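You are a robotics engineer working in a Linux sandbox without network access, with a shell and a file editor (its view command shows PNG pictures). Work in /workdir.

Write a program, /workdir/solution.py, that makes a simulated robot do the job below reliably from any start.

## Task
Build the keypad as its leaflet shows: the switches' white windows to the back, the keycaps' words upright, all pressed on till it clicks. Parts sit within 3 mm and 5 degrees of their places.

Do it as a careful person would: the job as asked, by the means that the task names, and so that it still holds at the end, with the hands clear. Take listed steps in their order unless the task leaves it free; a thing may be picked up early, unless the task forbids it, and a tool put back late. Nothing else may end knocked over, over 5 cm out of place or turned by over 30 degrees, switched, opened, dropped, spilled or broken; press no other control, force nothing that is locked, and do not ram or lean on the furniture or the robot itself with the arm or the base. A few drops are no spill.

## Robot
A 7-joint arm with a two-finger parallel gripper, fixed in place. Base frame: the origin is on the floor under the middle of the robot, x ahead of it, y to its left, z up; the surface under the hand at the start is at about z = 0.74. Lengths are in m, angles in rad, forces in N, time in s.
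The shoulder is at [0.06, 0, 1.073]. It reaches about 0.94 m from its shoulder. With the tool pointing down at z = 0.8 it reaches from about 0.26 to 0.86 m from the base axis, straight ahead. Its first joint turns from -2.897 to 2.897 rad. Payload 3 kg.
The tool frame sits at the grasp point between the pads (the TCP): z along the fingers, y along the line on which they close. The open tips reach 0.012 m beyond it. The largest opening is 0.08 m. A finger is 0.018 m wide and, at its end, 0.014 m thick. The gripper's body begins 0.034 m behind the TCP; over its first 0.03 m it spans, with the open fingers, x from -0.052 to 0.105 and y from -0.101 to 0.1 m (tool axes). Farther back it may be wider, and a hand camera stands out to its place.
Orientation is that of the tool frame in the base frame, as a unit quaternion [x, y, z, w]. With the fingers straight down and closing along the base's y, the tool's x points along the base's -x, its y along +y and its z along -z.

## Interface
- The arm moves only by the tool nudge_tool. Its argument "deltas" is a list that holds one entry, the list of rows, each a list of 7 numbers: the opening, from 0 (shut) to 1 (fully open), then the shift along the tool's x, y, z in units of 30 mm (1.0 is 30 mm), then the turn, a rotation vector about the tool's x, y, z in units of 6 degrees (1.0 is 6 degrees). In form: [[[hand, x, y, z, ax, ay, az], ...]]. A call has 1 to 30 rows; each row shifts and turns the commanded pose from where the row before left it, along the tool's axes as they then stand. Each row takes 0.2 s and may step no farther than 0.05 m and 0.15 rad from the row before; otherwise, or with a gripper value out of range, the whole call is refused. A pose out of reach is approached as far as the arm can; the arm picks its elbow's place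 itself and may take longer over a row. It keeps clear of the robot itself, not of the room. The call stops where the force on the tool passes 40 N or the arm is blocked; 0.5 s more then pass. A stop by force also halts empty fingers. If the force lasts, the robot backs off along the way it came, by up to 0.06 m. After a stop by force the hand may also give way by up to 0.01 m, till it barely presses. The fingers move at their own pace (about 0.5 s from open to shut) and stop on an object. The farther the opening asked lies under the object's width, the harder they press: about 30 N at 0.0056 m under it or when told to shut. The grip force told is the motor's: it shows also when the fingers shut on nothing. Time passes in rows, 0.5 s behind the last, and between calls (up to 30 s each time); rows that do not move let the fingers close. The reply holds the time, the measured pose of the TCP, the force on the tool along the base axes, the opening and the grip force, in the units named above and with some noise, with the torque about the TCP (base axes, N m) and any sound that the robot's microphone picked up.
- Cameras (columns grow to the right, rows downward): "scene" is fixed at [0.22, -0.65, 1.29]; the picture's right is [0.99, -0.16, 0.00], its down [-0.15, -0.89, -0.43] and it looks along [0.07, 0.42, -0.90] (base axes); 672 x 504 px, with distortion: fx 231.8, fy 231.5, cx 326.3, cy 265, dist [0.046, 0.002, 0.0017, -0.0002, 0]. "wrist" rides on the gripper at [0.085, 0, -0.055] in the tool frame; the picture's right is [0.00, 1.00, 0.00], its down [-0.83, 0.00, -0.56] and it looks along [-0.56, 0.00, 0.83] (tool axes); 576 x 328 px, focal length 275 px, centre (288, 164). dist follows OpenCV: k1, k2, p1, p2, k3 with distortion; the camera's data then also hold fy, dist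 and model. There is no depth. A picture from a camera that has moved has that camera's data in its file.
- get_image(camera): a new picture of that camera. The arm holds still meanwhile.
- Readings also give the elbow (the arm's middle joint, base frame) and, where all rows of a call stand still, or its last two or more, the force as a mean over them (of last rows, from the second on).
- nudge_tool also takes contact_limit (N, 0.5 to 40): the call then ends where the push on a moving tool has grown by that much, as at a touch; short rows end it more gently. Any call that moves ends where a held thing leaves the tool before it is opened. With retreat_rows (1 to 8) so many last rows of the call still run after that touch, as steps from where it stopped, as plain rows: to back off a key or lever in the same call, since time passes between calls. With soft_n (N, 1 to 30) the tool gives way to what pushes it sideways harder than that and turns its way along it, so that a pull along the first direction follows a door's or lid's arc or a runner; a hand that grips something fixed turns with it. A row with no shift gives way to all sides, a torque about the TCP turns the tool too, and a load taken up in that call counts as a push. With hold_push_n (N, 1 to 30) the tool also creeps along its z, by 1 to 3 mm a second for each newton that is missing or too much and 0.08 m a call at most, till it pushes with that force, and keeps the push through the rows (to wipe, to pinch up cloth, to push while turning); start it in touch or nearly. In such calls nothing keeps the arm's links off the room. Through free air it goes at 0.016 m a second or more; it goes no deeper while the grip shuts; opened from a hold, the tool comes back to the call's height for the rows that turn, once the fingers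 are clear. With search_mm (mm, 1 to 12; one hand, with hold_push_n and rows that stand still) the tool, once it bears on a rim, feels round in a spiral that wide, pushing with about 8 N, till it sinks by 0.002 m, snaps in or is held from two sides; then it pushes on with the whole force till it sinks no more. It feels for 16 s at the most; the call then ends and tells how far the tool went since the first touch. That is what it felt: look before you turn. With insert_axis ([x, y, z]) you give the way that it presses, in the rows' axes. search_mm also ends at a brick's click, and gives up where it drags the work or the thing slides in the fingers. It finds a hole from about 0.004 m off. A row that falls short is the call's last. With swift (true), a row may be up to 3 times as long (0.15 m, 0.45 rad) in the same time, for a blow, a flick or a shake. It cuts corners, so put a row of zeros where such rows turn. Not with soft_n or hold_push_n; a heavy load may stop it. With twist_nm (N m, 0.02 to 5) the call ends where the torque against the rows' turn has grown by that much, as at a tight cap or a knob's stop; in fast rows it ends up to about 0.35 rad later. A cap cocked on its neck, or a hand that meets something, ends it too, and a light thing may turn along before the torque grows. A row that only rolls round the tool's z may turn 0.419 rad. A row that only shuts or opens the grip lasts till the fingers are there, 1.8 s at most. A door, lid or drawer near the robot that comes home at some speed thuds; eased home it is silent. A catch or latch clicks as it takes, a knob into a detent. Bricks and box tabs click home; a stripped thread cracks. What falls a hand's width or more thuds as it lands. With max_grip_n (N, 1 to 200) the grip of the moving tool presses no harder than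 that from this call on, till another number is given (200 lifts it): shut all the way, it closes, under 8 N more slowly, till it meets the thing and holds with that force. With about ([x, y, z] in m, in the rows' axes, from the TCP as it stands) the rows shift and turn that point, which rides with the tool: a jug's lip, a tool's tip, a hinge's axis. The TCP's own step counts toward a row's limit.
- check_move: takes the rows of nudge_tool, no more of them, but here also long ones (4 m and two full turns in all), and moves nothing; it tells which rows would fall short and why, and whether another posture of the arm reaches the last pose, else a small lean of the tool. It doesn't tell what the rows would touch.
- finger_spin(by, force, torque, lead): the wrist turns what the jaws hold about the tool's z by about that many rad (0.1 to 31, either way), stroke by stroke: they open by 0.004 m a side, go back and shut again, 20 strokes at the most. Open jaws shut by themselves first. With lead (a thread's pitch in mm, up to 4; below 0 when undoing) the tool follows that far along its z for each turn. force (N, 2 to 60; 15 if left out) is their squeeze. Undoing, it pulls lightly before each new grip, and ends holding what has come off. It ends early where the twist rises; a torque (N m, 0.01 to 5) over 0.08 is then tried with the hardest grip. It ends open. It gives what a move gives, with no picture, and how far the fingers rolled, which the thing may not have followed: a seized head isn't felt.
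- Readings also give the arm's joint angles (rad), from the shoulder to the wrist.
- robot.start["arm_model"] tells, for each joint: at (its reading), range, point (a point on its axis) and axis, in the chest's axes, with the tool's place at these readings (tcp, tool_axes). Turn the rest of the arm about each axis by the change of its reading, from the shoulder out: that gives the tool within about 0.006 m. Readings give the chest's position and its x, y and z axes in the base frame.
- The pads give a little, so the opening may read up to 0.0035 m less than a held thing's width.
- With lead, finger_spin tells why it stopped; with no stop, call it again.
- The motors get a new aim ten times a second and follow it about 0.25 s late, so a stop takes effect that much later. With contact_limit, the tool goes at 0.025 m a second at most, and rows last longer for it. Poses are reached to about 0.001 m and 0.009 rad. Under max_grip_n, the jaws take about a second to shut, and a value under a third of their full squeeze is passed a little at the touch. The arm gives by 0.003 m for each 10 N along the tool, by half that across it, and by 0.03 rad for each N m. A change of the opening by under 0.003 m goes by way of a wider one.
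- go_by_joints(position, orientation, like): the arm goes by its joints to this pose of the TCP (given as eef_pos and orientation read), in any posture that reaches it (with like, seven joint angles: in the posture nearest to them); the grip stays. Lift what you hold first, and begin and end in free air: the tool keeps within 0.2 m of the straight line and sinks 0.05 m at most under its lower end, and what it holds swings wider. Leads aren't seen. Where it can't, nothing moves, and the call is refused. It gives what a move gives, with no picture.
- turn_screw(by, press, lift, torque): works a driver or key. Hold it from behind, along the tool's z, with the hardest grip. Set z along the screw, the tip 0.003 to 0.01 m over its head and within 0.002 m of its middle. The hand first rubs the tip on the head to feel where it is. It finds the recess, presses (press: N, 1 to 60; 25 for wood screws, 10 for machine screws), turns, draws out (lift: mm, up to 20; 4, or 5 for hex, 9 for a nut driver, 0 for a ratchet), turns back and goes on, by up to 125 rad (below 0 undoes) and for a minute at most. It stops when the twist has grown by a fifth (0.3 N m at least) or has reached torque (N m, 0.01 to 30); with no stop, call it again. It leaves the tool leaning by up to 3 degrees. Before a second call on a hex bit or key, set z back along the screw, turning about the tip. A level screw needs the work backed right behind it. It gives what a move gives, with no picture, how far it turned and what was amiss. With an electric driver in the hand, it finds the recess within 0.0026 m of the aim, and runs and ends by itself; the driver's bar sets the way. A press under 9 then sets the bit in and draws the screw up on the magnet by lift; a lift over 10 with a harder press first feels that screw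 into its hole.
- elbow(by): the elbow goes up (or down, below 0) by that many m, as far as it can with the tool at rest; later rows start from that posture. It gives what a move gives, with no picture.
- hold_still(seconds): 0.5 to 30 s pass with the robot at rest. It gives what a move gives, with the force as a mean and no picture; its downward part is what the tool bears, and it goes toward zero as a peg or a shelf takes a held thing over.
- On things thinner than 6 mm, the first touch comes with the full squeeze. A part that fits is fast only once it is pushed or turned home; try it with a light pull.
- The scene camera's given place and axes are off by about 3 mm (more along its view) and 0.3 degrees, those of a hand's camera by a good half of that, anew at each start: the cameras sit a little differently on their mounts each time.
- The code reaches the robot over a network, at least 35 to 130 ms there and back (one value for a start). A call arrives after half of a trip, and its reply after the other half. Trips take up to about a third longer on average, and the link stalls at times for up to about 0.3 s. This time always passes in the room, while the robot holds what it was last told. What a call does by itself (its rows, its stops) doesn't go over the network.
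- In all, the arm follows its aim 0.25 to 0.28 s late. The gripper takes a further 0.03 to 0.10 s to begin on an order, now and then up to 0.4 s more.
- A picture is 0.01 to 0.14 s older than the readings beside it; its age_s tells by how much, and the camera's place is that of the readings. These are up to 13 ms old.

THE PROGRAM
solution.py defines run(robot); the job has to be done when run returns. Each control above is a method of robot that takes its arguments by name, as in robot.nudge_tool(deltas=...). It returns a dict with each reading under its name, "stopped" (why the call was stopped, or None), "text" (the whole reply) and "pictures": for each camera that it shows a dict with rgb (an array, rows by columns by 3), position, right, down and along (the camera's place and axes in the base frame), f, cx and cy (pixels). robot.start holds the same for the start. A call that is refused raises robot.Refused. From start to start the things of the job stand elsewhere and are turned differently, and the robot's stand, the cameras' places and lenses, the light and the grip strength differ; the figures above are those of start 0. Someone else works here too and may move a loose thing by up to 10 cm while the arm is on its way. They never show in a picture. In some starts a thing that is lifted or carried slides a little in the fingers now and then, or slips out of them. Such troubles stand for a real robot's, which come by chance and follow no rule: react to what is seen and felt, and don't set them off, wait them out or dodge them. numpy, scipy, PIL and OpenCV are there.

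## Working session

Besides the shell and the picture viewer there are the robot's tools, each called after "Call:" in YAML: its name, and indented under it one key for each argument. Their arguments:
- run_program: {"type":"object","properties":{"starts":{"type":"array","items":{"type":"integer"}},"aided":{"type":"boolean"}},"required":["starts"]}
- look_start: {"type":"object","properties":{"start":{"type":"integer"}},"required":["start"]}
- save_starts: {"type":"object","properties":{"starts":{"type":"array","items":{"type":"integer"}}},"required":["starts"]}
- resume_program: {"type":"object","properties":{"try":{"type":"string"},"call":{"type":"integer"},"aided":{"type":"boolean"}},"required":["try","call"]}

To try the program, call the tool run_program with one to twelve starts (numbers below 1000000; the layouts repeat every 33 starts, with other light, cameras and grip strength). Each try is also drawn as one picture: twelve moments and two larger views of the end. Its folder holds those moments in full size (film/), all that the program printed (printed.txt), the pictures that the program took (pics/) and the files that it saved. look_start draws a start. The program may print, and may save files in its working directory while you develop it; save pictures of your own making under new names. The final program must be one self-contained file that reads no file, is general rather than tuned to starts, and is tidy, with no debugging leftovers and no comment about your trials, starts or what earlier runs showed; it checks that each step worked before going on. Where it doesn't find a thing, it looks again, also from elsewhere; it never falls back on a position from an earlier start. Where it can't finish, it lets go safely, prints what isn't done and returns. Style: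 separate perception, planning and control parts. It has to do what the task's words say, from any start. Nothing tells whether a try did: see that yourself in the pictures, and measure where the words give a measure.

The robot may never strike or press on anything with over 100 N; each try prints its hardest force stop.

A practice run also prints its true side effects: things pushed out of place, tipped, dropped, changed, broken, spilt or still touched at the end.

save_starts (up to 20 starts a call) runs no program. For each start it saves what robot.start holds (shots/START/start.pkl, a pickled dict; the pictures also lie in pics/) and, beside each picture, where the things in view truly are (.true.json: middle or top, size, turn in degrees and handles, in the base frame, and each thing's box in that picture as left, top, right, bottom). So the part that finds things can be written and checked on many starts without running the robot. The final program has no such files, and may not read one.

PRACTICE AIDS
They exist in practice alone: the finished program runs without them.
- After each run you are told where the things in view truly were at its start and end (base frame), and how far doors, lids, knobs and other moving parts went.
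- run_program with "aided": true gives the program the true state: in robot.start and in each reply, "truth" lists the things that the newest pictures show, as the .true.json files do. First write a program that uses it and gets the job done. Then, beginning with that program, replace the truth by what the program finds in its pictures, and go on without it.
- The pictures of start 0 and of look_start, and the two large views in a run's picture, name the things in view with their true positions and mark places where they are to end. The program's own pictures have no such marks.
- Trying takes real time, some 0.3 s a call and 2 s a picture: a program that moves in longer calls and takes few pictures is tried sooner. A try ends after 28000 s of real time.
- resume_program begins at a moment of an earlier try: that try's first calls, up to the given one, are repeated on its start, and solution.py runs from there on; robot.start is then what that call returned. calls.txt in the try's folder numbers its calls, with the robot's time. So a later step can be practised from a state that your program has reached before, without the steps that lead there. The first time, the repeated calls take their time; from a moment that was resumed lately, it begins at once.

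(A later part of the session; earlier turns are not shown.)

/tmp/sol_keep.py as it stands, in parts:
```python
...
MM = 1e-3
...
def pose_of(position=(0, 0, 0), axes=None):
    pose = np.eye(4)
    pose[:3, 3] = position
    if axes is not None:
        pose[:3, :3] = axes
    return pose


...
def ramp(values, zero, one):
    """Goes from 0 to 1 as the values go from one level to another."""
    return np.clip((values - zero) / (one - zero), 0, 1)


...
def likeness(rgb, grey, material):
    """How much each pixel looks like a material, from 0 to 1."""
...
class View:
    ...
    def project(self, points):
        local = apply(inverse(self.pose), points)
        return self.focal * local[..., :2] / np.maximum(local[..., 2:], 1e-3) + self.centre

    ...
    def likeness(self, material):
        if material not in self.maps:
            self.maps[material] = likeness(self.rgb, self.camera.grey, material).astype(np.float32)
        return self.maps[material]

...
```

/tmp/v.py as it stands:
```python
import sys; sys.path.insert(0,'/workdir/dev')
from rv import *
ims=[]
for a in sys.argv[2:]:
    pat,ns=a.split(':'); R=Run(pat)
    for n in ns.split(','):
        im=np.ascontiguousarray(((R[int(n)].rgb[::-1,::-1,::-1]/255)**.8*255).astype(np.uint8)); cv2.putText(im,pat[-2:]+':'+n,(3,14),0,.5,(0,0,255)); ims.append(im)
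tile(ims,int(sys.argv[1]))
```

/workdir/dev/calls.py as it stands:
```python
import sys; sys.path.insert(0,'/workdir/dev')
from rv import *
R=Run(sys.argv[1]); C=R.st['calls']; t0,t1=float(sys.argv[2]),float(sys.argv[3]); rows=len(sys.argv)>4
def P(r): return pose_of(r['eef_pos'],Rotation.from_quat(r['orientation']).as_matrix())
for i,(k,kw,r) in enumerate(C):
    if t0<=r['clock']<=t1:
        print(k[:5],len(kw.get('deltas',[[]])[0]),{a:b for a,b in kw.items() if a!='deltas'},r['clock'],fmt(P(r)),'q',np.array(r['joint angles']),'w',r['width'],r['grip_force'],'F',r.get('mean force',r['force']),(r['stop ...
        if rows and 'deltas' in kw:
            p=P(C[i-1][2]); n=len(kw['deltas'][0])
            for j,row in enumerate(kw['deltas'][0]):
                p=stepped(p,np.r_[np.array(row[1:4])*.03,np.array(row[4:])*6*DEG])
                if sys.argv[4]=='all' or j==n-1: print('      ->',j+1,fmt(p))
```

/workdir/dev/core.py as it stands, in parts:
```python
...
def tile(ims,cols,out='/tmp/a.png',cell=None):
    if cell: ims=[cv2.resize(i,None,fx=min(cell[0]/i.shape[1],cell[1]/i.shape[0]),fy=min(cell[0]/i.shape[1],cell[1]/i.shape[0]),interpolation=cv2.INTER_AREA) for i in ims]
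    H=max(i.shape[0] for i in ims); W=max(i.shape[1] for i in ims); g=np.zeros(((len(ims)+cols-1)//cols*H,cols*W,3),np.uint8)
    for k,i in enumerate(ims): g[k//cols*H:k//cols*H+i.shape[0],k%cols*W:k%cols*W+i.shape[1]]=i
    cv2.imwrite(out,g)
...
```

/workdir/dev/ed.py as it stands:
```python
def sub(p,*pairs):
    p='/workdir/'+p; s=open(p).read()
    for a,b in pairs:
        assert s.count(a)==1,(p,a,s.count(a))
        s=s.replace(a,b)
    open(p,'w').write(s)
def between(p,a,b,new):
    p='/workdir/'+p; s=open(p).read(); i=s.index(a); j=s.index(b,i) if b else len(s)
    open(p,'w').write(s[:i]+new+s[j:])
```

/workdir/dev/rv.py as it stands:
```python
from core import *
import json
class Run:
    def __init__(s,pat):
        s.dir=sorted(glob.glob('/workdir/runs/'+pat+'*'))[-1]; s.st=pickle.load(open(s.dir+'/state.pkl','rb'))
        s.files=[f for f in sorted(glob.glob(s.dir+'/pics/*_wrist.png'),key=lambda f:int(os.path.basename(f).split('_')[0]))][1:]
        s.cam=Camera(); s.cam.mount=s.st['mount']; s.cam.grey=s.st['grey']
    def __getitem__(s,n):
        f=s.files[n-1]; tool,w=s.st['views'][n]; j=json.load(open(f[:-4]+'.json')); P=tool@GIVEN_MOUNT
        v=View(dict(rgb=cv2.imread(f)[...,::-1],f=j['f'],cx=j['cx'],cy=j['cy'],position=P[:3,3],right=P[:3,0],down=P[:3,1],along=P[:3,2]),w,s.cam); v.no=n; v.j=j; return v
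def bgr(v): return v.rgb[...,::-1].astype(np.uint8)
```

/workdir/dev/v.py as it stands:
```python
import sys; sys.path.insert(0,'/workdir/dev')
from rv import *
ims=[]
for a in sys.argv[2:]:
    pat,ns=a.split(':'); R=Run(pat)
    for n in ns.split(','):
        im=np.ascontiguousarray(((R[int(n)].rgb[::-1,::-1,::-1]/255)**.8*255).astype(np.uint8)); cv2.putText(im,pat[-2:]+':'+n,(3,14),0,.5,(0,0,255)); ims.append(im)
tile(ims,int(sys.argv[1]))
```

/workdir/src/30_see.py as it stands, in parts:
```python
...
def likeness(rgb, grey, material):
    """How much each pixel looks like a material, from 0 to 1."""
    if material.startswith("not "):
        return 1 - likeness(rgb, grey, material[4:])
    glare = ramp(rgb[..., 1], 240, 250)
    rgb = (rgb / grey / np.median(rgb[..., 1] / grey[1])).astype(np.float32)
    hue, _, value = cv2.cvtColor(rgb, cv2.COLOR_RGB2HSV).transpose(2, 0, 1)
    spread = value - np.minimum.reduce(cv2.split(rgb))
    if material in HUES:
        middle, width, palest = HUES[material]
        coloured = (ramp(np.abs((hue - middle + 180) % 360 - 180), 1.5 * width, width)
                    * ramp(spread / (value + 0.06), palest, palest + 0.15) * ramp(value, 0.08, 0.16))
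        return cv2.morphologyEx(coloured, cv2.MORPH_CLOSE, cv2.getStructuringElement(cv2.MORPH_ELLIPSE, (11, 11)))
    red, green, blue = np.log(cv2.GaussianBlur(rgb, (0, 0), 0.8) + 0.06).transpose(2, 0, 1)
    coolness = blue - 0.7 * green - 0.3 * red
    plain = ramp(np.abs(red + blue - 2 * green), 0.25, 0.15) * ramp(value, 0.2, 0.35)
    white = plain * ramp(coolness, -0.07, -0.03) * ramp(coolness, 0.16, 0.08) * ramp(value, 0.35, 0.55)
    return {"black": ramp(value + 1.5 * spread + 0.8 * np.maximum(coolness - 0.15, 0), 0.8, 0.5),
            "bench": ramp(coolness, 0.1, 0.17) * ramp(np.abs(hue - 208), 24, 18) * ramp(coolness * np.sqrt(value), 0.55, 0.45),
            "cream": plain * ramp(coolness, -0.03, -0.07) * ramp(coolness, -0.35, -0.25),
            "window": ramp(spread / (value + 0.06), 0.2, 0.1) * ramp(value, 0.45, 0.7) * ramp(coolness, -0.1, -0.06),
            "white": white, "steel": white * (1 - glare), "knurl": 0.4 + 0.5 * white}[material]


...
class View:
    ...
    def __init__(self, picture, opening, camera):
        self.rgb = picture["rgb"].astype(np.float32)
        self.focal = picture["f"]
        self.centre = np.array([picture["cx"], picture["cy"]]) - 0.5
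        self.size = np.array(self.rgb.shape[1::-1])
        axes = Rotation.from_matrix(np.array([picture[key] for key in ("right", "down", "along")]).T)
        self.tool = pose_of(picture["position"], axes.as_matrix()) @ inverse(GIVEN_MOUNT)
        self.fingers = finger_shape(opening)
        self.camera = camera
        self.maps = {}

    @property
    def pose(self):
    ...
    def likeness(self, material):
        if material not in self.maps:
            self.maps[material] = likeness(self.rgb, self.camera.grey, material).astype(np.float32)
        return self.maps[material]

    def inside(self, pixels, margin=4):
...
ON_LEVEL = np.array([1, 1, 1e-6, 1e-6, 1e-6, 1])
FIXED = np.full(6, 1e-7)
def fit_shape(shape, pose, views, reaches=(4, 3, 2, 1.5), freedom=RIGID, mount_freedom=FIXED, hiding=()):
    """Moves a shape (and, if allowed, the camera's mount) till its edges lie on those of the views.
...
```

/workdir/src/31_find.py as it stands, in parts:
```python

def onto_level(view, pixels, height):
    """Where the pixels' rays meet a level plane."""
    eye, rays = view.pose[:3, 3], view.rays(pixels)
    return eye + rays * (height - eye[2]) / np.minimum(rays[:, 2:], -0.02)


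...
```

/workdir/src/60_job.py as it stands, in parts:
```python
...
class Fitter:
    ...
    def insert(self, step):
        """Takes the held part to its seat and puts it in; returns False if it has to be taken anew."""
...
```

```bash
cd /workdir/dev; cat > /tmp/c.py <<'E'
import sys; sys.path.insert(0,'/workdir/dev')
from rv import *
ims=[]
for pat,ns,pos in [('030_start69',[93,94],(421.3,-100,745.7)),('030_start69',[134,135],(491.9,-126.8,748.1)),('033_start67',[90,91],(-9,-548,748)),('033_start70',[100,101],(852,264.5,752)),('033_start71',[98,99],(481,352,750)),('033_start74',[114,115],(850.5,297.4,753))]:
    R=Run(pat)
    for n in ns:
        v=R[n]; c=v.project(np.array(pos)*MM).astype(int); ims.append(cv2.resize(bgr(v)[max(c[1]-36,0):c[1]+36,c[0]-36:c[0]+36][::-1,::-1],(288,288),interpolation=cv2.INTER_CUBIC))
tile(ims,4)
E
python /tmp/c.py
```

```text
(no output)
```

View /tmp/a.png

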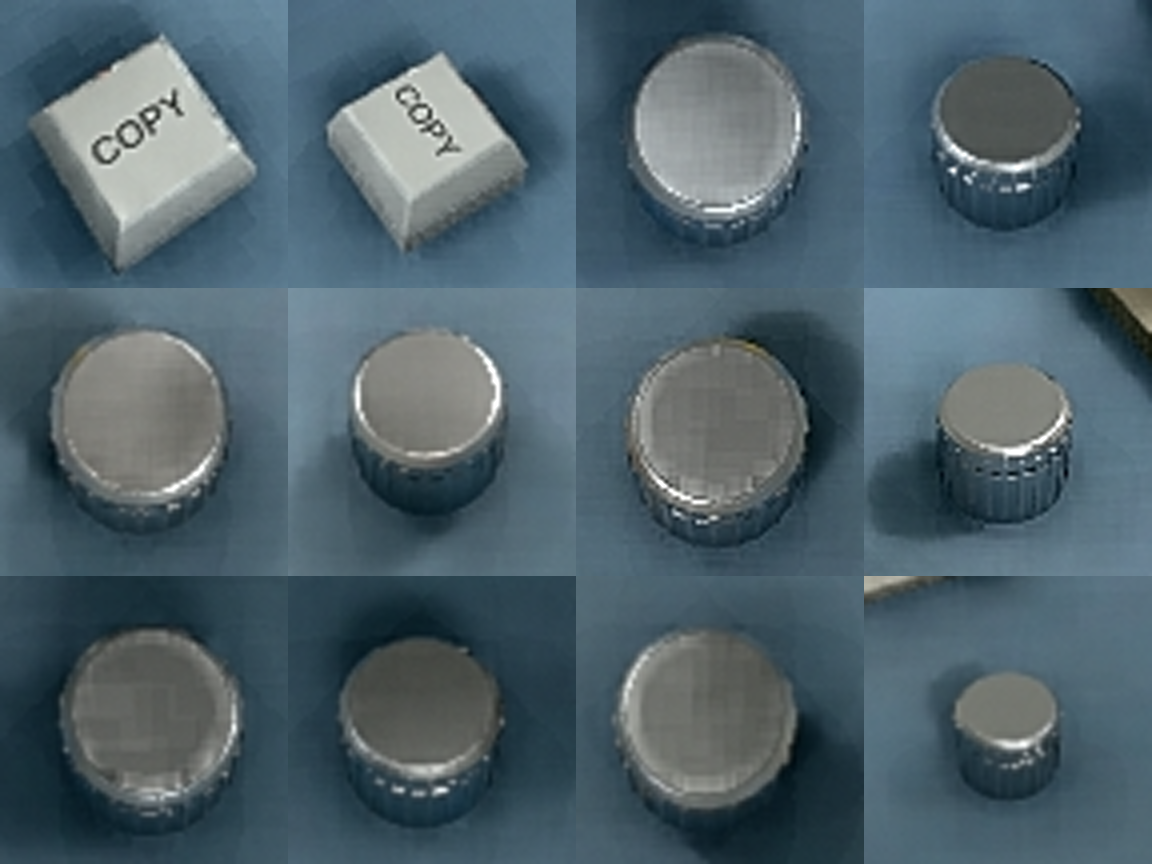

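```bash
cd /workdir; grep -n -m1 -B14 -A3 "cannot get at" runs/033_start72/log.txt | grep -v "fit \|creep" | cut -c1-170; ls runs/033_start72/*.pkl; cd dev; python replan.py $(ls ../runs/033_start72/plan*.pkl | head -3); cp /tmp/a.png /tmp/b.png; n=$(grep -m1 -B3 "cannot get at" ../runs/033_start72/log.txt | grep seen | sed 's/.*switch \[\([0-9, ]*\)\].*/\1/' | tr -d ' '); python v.py 2 033_start72:$n; python -c "
import cv2,numpy as np
a=cv2.imread('/tmp/a.png'); b=cv2.imread('/tmp/b.png'); b=np.pad(b,((0,0),(0,a.shape[1]-b.shape[1]),(0,0))); cv2.imwrite('/tmp/a.png',np.vstack([a,b]))"
```

```text
91-[ 225  406s p61]    SEARCH [0.6442, -0.0794, 0.7797] [1.0, -0.1, 0.8] the tool went since the first touch: [-0.0005, -0.0013, -0.0051] | heard: snap | stopped in row 3
92-[ 225  406s p61]   let go [644.2 -79.4 779.7] yaw 89.4 tilt 179.1 F [-0.72 -0.55  5.41]
95-[ 229  413s p62]   seated switch for the green key 1.2 ov 0.77 kp [ 661.  -103.8  752. ] yaw -90.3 tilt 0.0
96-[ 229  413s p62] STEP switch for the purple key real 288
97-[ 233  421s p64]   seen switch [63, 64] [761.2 107.2 755.4] yaw 30.7 tilt 0.0 edge 0.75 ov 0.79  belief 2.48
98-[ 233  421s p64]   NO GRASP
99-[ 233  421s p64]   DRAG
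100-[ 235  440s p64]    stopped stopped in row 6: the force on the tool changed by as much as was asked; the commanded pose now lies on the ro [0.7688, 0.1081, 0.7776] [0
101-[ 236  441s p64]    stopped stopped in row 2: the force on the tool changed by as much as was asked; the commanded pose now lies on the ro [0.7686, 0.1073, 0.7776] [-
102-[ 242  451s p66]   seen switch [65, 66] [746.3 101.4 753.8] yaw 9.7 tilt 104.3 edge 0.66 ov 0.84  belief 2.04
103-[ 242  451s p66]   NO GRASP
104-[ 242  451s p66]   DRAG
105:[ 242  451s p66] MISHAP the fingers cannot get at the switch [0.7498, 0.0818, 0.821] w 0.0798 q [0.297, 0.778, -0.209, 1.595, 0.206, 0.787, 1.422]
107-[ 258  486s p73] survey [67, 68, 69, 70, 71, 72] keypad [ 660.7 -104.   752. ] yaw -90.5 tilt 0.0 leaflet [-22. 258.   0.] yaw 0.0 tilt 0.0
108-[ 258  486s p73] STEP switch for the purple key real 346
runs/033_start72/plan233.pkl
runs/033_start72/plan242.pkl
runs/033_start72/plan262.pkl
runs/033_start72/plan282.pkl
runs/033_start72/plan302.pkl
runs/033_start72/plan322.pkl
runs/033_start72/state.pkl
['033_start72', 'plan233.pkl'] switch tilt 0 NONE 8.8s
['033_start72', 'plan242.pkl'] switch tilt 104 NONE 2.6s
['033_start72', 'plan262.pkl'] switch tilt 104 NONE 2.6s
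```

View /tmp/a.png

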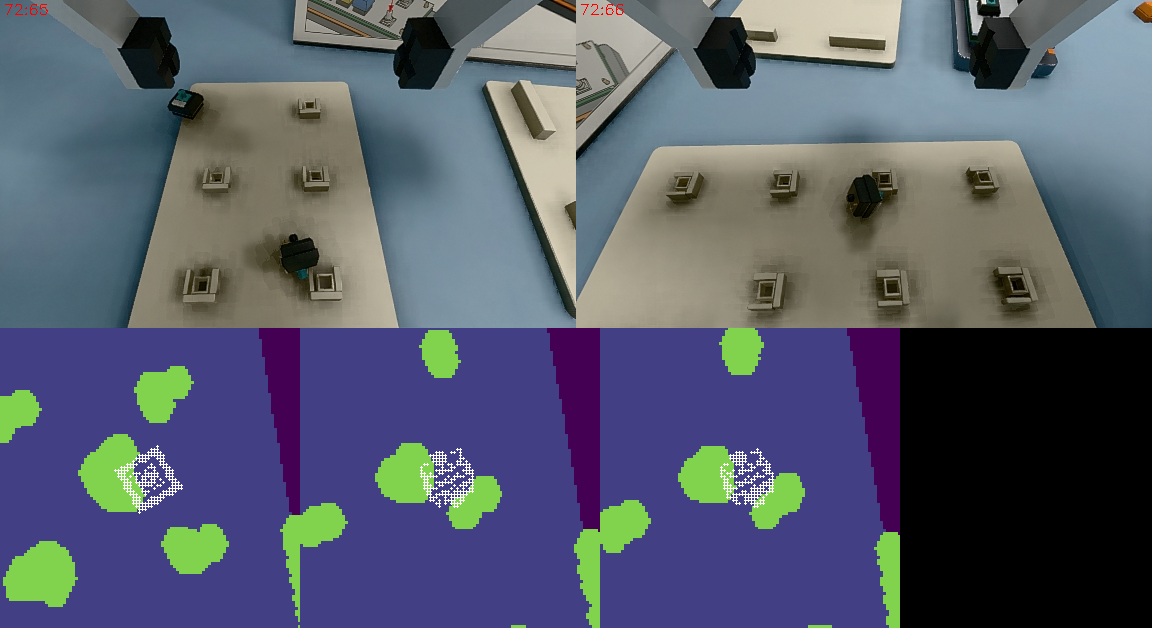

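```bash
cd /workdir/dev; cat > /tmp/c.py <<'E'
import sys; sys.path.insert(0,'/workdir/dev')
from rv import *
R=Run('033_start72'); v=R[65]
rgb=(v.rgb/R.cam.grey/np.median(v.rgb[...,1]/R.cam.grey[1])).astype(np.float32); l=np.log(cv2.GaussianBlur(rgb,(0,0),.8)+.06)
print(R.cam.grey)
for name,(x,y) in dict(lit=(260,130),shadow=(268,257),shadow2=(274,262),nest=(203,295),nestside=(322,297),switch=(298,252),bench=(100,200),benchshadow=(425,130)).items():
    x,y=575-x,327-y; r,g,b=l[y,x]; print(name,v.rgb[y,x],rgb[y,x],'cool %.2f plain %.2f'%(b-.7*g-.3*r,r+b-2*g),'cream %.2f black %.2f'%(v.likeness('cream')[y,x],v.likeness('black')[y,x]))
ims=[]
for pat,n in [('033_start72',65),('033_start72',63),('033_start70',100),('033_start84',39)]:
    v=Run(pat)[n]; ims+=[bgr(v)[::-1,::-1],np.uint8(np.dstack([v.likeness('bench'),v.likeness('steel'),v.likeness('cream')])*255)[::-1,::-1]]
tile(ims,2)
E
python /tmp/c.py
```

```text
[125.61 128.   123.21]
lit [99. 93. 75.] [1.04 0.96 0.8 ] cool -0.19 plain -0.09 cream 1.00 black 0.00
shadow [57. 54. 34.] [0.6  0.56 0.36] cool -0.40 plain -0.30 cream 0.00 black 0.00
shadow2 [46. 42. 21.] [0.48 0.43 0.22] cool -0.58 plain -0.45 cream 0.00 black 0.00
nest [106. 101.  83.] [1.11 1.04 0.89] cool -0.19 plain -0.09 cream 1.00 black 0.00
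nestside [131. 125. 106.] [1.38 1.29 1.14] cool -0.14 plain -0.06 cream 1.00 black 0.00
switch [0. 2. 0.] [0.   0.02 0.  ] cool -0.23 plain -0.54 cream 0.00 black 1.00
bench [ 67.  90. 104.] [0.7  0.93 1.11] cool 0.25 plain -0.08 cream 0.00 black 0.00
benchshadow [ 81. 103. 119.] [0.85 1.06 1.27] cool 0.23 plain -0.04 cream 0.00 black 0.00
```

View /tmp/a.png

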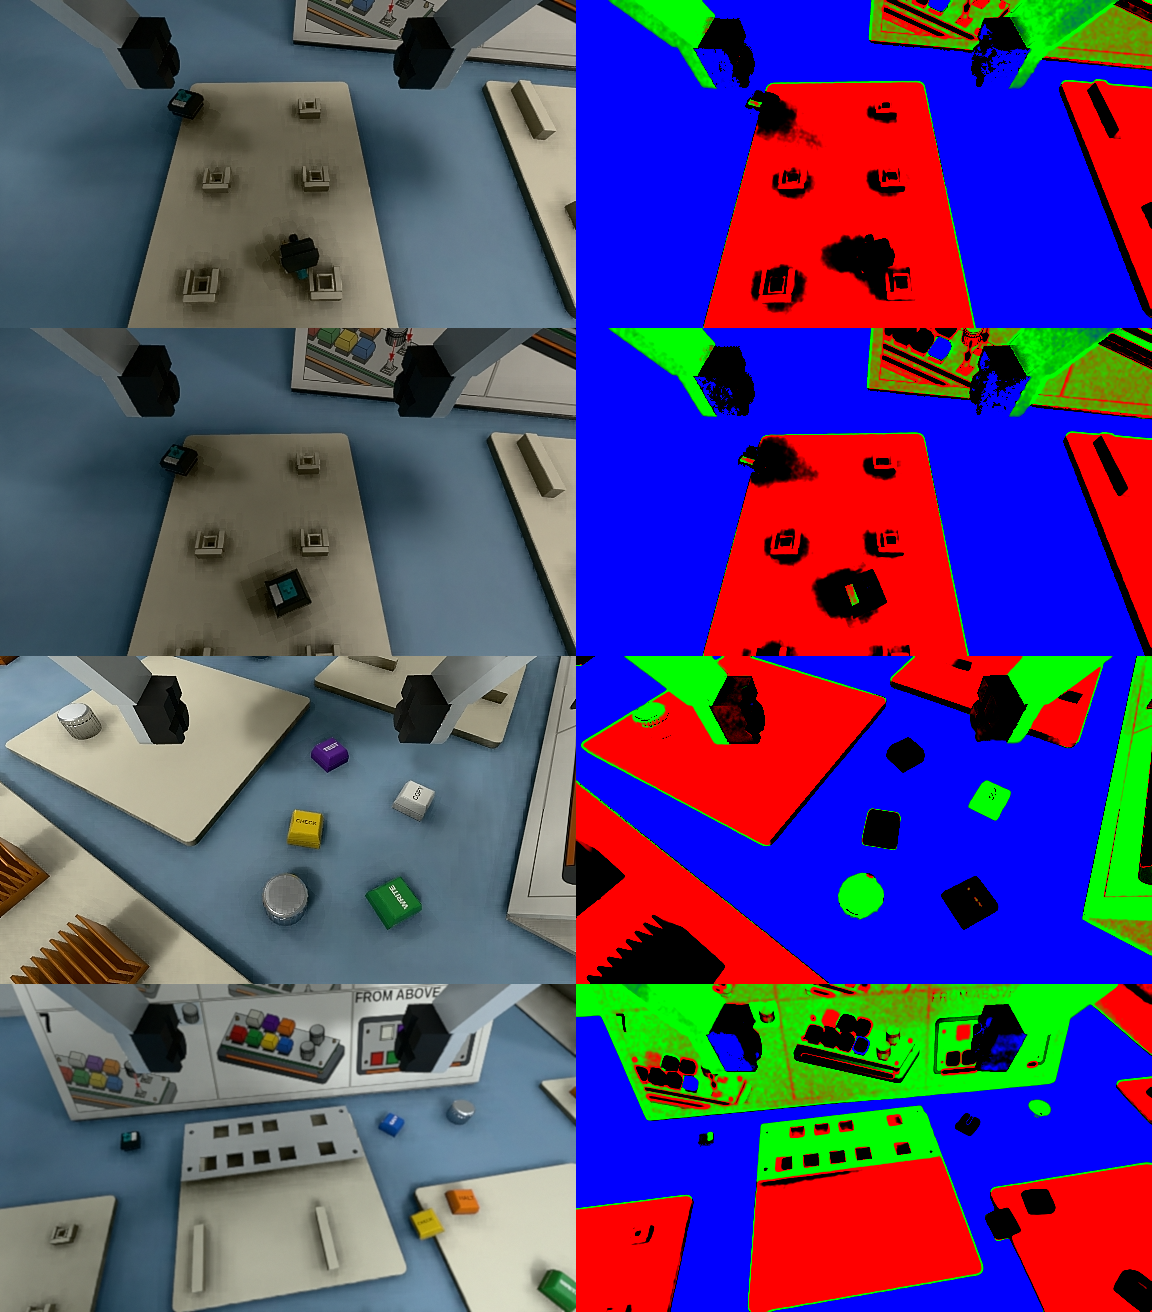

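```bash
cd /workdir; mkdir -p bak; cp -r src bak/src_034; cat > /tmp/e.py <<'E'
import sys; sys.path.insert(0,'/workdir/dev')
from ed import *
sub('src/30_see.py',
('''            "cream": plain * ramp(coolness, -0.03, -0.07) * ramp(coolness, -0.35, -0.25),
''','''            "cream": ramp(coolness, -0.03, -0.07) * np.maximum(plain * ramp(coolness, -0.35, -0.25), shaded_cream),
'''),
('''    return {"black":''','''    shaded_cream = ramp(np.abs(hue - 50), 22, 15) * ramp(spread, 0.42, 0.32) * ramp(value, 0.15, 0.25)
    return {"black":'''),
('''        self.maps = {}
''','''        self.maps = {}
        self.attention = 1.0              # for each pixel, how far it counts as showing a material
'''),
('''            self.maps[material] = likeness(self.rgb, self.camera.grey, material).astype(np.float32)
        return self.maps[material]
''','''            self.maps[material] = np.float32(likeness(self.rgb, self.camera.grey, material) * self.attention)
        return self.maps[material]
'''),
('''def onto_level(view, pixels, height):''','''def refind(shape, pose, views, mount_freedom=FIXED):
    """Fits a level shape that may lie some millimetres off a pose; the camera keeps the mount of the best fit."""
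    camera, first_mount, trials = views[0].camera, views[0].camera.mount, []
    for x, y in itertools.product((0, 4 * MM, -4 * MM), repeat=2):
        camera.mount = first_mount
        fit = fit_shape(shape, pose @ pose_of((x, y, 0)), views, (8, 6, 4, 3, 2, 1.5, 1.5), ON_LEVEL, mount_freedom)
        trials.append((fit, camera.mount))
    fit, camera.mount = max(trials, key=lambda trial: trial[0].score)
    return fit


def onto_level(view, pixels, height):'''))
open('/workdir/src/31_find.py').read()
E
python /tmp/e.py; cd dev; cat > /tmp/c.py <<'E'
import sys; sys.path.insert(0,'/workdir/dev')
from rv import *
ims=[]
for pat,n in [('033_start72',63),('033_start71',98),('033_start74',114),('033_start67',90)]:
    v=Run(pat)[n]; ims+=[bgr(v)[::-1,::-1],np.uint8(np.dstack([v.likeness('bench'),v.likeness('steel'),v.likeness('cream')])*255)[::-1,::-1]]
tile(ims,2,cell=(480,280))
E
python /tmp/c.py; grep -h "follow_keypad" ../runs/03[03]*/log.txt | sed 's/.*score \([0-9.]*\).*/\1/' | sort | uniq -c | head -20 | tr '\n' ' '
```

```text
      1     self.follow_keypad(self.look_at(place.keypad[:3, 3], *self.AT_KEYPAD[0]), place.done)       1   File "solution.py", line 1360, in follow_keypad       1 0.36       1 0.37       1 0.41       1 0.52       1 0.54       1 0.56       1 0.57       6 0.59       7 0.60      11 0.61       5 0.62       9 0.63      11 0.64      16 0.65      14 0.66      14 0.67      12 0.68       9 0.69 Traceback (most recent call last):
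  File "/tmp/e.py", line 3, in <module>
    sub('src/30_see.py',
    ~~~^^^^^^^^^^^^^^^^^
    ('''            "cream": plain * ramp(coolness, -0.03, -0.07) * ramp(coolness, -0.35, -0.25),
    ^^^^^^^^^^^^^^^^^^^^^^^^^^^^^^^^^^^^^^^^^^^^^^^^^^^^^^^^^^^^^^^^^^^^^^^^^^^^^^^^^^^^^^^^^^^^^
    ...<23 lines>...
    
    
    def onto_level(view, pixels, height):'''))
    ^^^^^^^^^^^^^^^^^^^^^^^^^^^^^^^^^^^^^^^^^^
  File "/workdir/dev/ed.py", line 4, in sub
    assert s.count(a)==1,(p,a,s.count(a))
           ^^^^^^^^^^^^^
AssertionError: ('/workdir/src/30_see.py', 'def onto_level(view, pixels, height):', 0)
```

View /tmp/a.png

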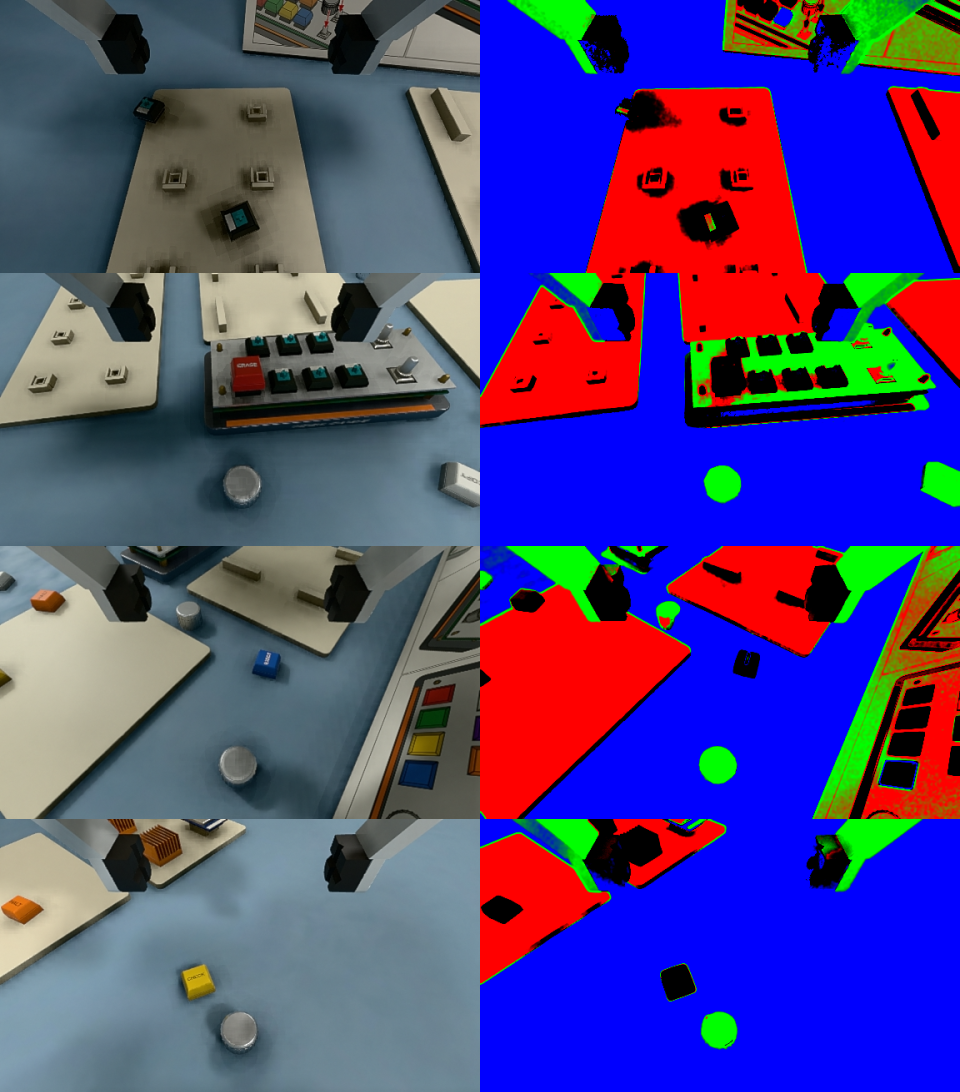

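```bash
cd /workdir/dev; grep -m1 -B7 "met something" ../runs/033_start67/log.txt | cut -c1-200; python calls.py 033_start67 150 163 1 | cut -c1-200;  grep -m1 -B7 "met something" ../runs/033_start72/log.txt | cut -c1-200; python calls.py 033_start72 145 160 1| cut -c1-200
```

```text
[  77  133s p24] STEP plate real 96
[  81  141s p26]   seen plate [25, 26] [ 427.4 -645.2  757. ] yaw -135.2 tilt 0.3 edge 0.93 ov 0.94  belief 3.40
[  81  141s p26]   grasp MOUNTS hold 0 r 0.739 twist 105 lean 0 pitch 0 askew 0 open 15.0 tip [ 0.  -3.2]
[  84  153s p27]   fit pick [27] score 0.79 moved [ 0.15  0.02 -0.25 -0.29 -0.13 -0.01]
[  84  153s p27]   fit pick [25, 26, 27] score 0.87 moved [ 0.13  0.01 -0.2  -0.14 -0.1  -0.01]
[  86  156s p27]    stopped stopped in row 8: the force on the tool changed by as much as was asked; the commanded pose now lies on the ro [0.4246, -0.6421, 0.7702] [-0.1, 0.0, -0.4]
[  87  157s p27]    stopped stopped in row 2: the force on the tool changed by as much as was asked; the commanded pose now lies on the ro [0.4248, -0.6426, 0.7697] [-0.2, 0.4, -0.8]
[  87  157s p27] MISHAP the fingers met something beside the plate [0.4248, -0.6426, 0.7697] w 0.0729 q [-1.143, 1.007, 0.119, 1.306, -0.131, 0.836, -1.775]
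nudge 30 {} 151.6 [ 424.6 -642.1  793.6] yaw -135.0 tilt 179.7 q [-1.15  0.96  0.12  1.33 -0.13  0.86 -1.77] w 0.0729 0.1 F [-0.3, 0.1, -0.3] 
      -> 30 [ 425.03 -641.71  794.09] yaw -135.2 tilt 179.6
nudge 2 {} 152.6 [ 424.4 -641.7  793.1] yaw -135.1 tilt 179.8 q [-1.15  0.96  0.12  1.33 -0.13  0.86 -1.77] w 0.0729 0.0 F [-0.08, 0.02, -0.24] 
      -> 2 [ 424.6 -642.1  793.6] yaw -135.0 tilt 179.7
nudge 2 {} 153.7 [ 424.5 -641.7  785.1] yaw -135.1 tilt 179.8 q [-1.15  0.97  0.12  1.32 -0.13  0.85 -1.77] w 0.0729 0.0 F [0.3, 0.1, -0.5] 
      -> 2 [ 424.35 -641.94  785.19] yaw -135.2 tilt 179.9
nudge 8 {'contact_limit': 3} 155.8 [ 424.6 -642.1  770.2] yaw -135.1 tilt 179.7 q [-1.14  1.    0.12  1.31 -0.13  0.83 -1.77] w 0.0729 0.0 F [-0.1, 0.0, -0.4] stopped in row 8: the force on the tool c
      -> 8 [ 424.58 -641.86  765.26] yaw -135.1 tilt 179.8
nudge 2 {'contact_limit': 3} 156.8 [ 424.8 -642.6  769.7] yaw -135.1 tilt 179.7 q [-1.14  1.01  0.12  1.31 -0.13  0.84 -1.77] w 0.0729 0.0 F [-0.2, 0.4, -0.8] stopped in row 2: the force on the tool c
      -> 2 [ 424.47 -642.44  765.92] yaw -135.2 tilt 179.9
nudge 4 {} 158.2 [ 424.8 -642.5  769.6] yaw -135.1 tilt 179.8 q [-1.14  1.01  0.12  1.3  -0.13  0.84 -1.77] w 0.0729 0.0 F [0.05, 0.01, 0.04] 
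      -> 4 [ 424.8 -642.6  769.7] yaw -135.1 tilt 179.7
nudge 5 {} 159.8 [ 424.4 -642.2  794.2] yaw -135.1 tilt 179.8 q [-1.15  0.96  0.12  1.33 -0.13  0.86 -1.77] w 0.0729 0.1 F [-0.6, -0.3, 0.4] 
      -> 5 [ 424.82 -642.54  794.6 ] yaw -135.1 tilt 179.8
[  76  139s p27]   seen plate [26, 27] [861.6 -92.3 756.5] yaw -89.0 tilt 0.1 edge 0.93 ov 0.91  belief 3.38
[  76  139s p27]   grasp MOUNTS hold 0 r 0.797 twist 97 lean 0 pitch 0 askew 0 open 21.0 tip [-12.   -3.2]
[  78  149s p28]   fit pick [28] score 0.88 moved [ 0.4   0.23  0.49 -0.16 -0.17 -0.02]
[  78  149s p28]   fit pick [26, 27, 28] score 0.87 moved [ 0.02  0.09  0.02  0.12  0.01 -0.02]
[  80  153s p28]    stopped stopped in row 8: the force on the tool changed by as much as was asked; the commanded pose now lies on the ro [0.854, -0.0809, 0.7707] [-0.1, 0.0, 0.8]
[  81  154s p28]    stopped stopped in row 3: the force on the tool changed by as much as was asked; the commanded pose now lies on the ro [0.8526, -0.0808, 0.7671] [-0.2, -0.6, -0.3]
[  82  155s p28]    stopped stopped in row 1: the force on the tool changed by as much as was asked; the commanded pose now lies on the ro [0.8528, -0.0805, 0.7672] [-0.5, -0.5, -0.3]
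[  82  155s p28] MISHAP the fingers met something beside the plate [0.8528, -0.0805, 0.7672] w 0.0801 q [-0.161, 1.367, 0.159, 0.634, -0.168, 1.154, -1.649]
nudge 29 {} 149.4 [852.6 -81.2 791.9] yaw -89.0 tilt 179.7 q [-0.17  1.28  0.16  0.73 -0.17  1.14 -1.64] w 0.0801 0.1 F [0.15, -0.36, -0.14] 
      -> 29 [852.83 -80.43 793.63] yaw -89.0 tilt 179.9
nudge 2 {} 150.5 [852.3 -79.9 783.6] yaw -89.1 tilt 179.7 q [-0.17  1.28  0.16  0.74 -0.17  1.11 -1.64] w 0.0801 0.0 F [0.3, -0.3, 0.2] 
      -> 2 [852.82 -80.74 784.95] yaw -89.0 tilt 179.8
nudge 8 {'contact_limit': 3} 152.8 [854.  -80.9 770.7] yaw -89.1 tilt 179.2 q [-0.17  1.32  0.16  0.71 -0.17  1.1  -1.64] w 0.0801 0.0 F [-0.1, 0.0, 0.8] stopped in row 8: the force on the tool change
      -> 8 [852.81 -80.33 765.21] yaw -89.0 tilt 179.8
nudge 3 {'contact_limit': 3} 154.2 [852.6 -80.8 767.1] yaw -88.9 tilt 179.7 q [-0.16  1.36  0.16  0.64 -0.17  1.15 -1.65] w 0.0801 0.0 F [-0.2, -0.6, -0.3] stopped in row 3: the force on the tool chan
      -> 3 [852.94 -80.45 765.63] yaw -89.0 tilt 179.8
nudge 1 {'contact_limit': 3} 155.2 [852.8 -80.5 767.2] yaw -88.9 tilt 179.7 q [-0.16  1.37  0.16  0.63 -0.17  1.15 -1.65] w 0.0801 0.1 F [-0.5, -0.5, -0.3] stopped in row 1: the force on the tool chan
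      -> 1 [852.94 -80.45 765.63] yaw -89.0 tilt 179.8
nudge 4 {} 156.6 [852.7 -80.6 767. ] yaw -88.9 tilt 179.7 q [-0.16  1.37  0.16  0.63 -0.17  1.16 -1.65] w 0.0801 0.0 F [0.04, 0.04, -0.02] 
      -> 4 [852.8 -80.5 767.2] yaw -88.9 tilt 179.7
nudge 5 {} 158.3 [852.4 -80.6 791.5] yaw -88.9 tilt 179.7 q [-0.17  1.29  0.16  0.72 -0.17  1.15 -1.64] w 0.0801 0.1 F [0.9, -0.4, 0.5] 
      -> 5 [852.7 -80.6 792. ] yaw -88.9 tilt 179.7
```

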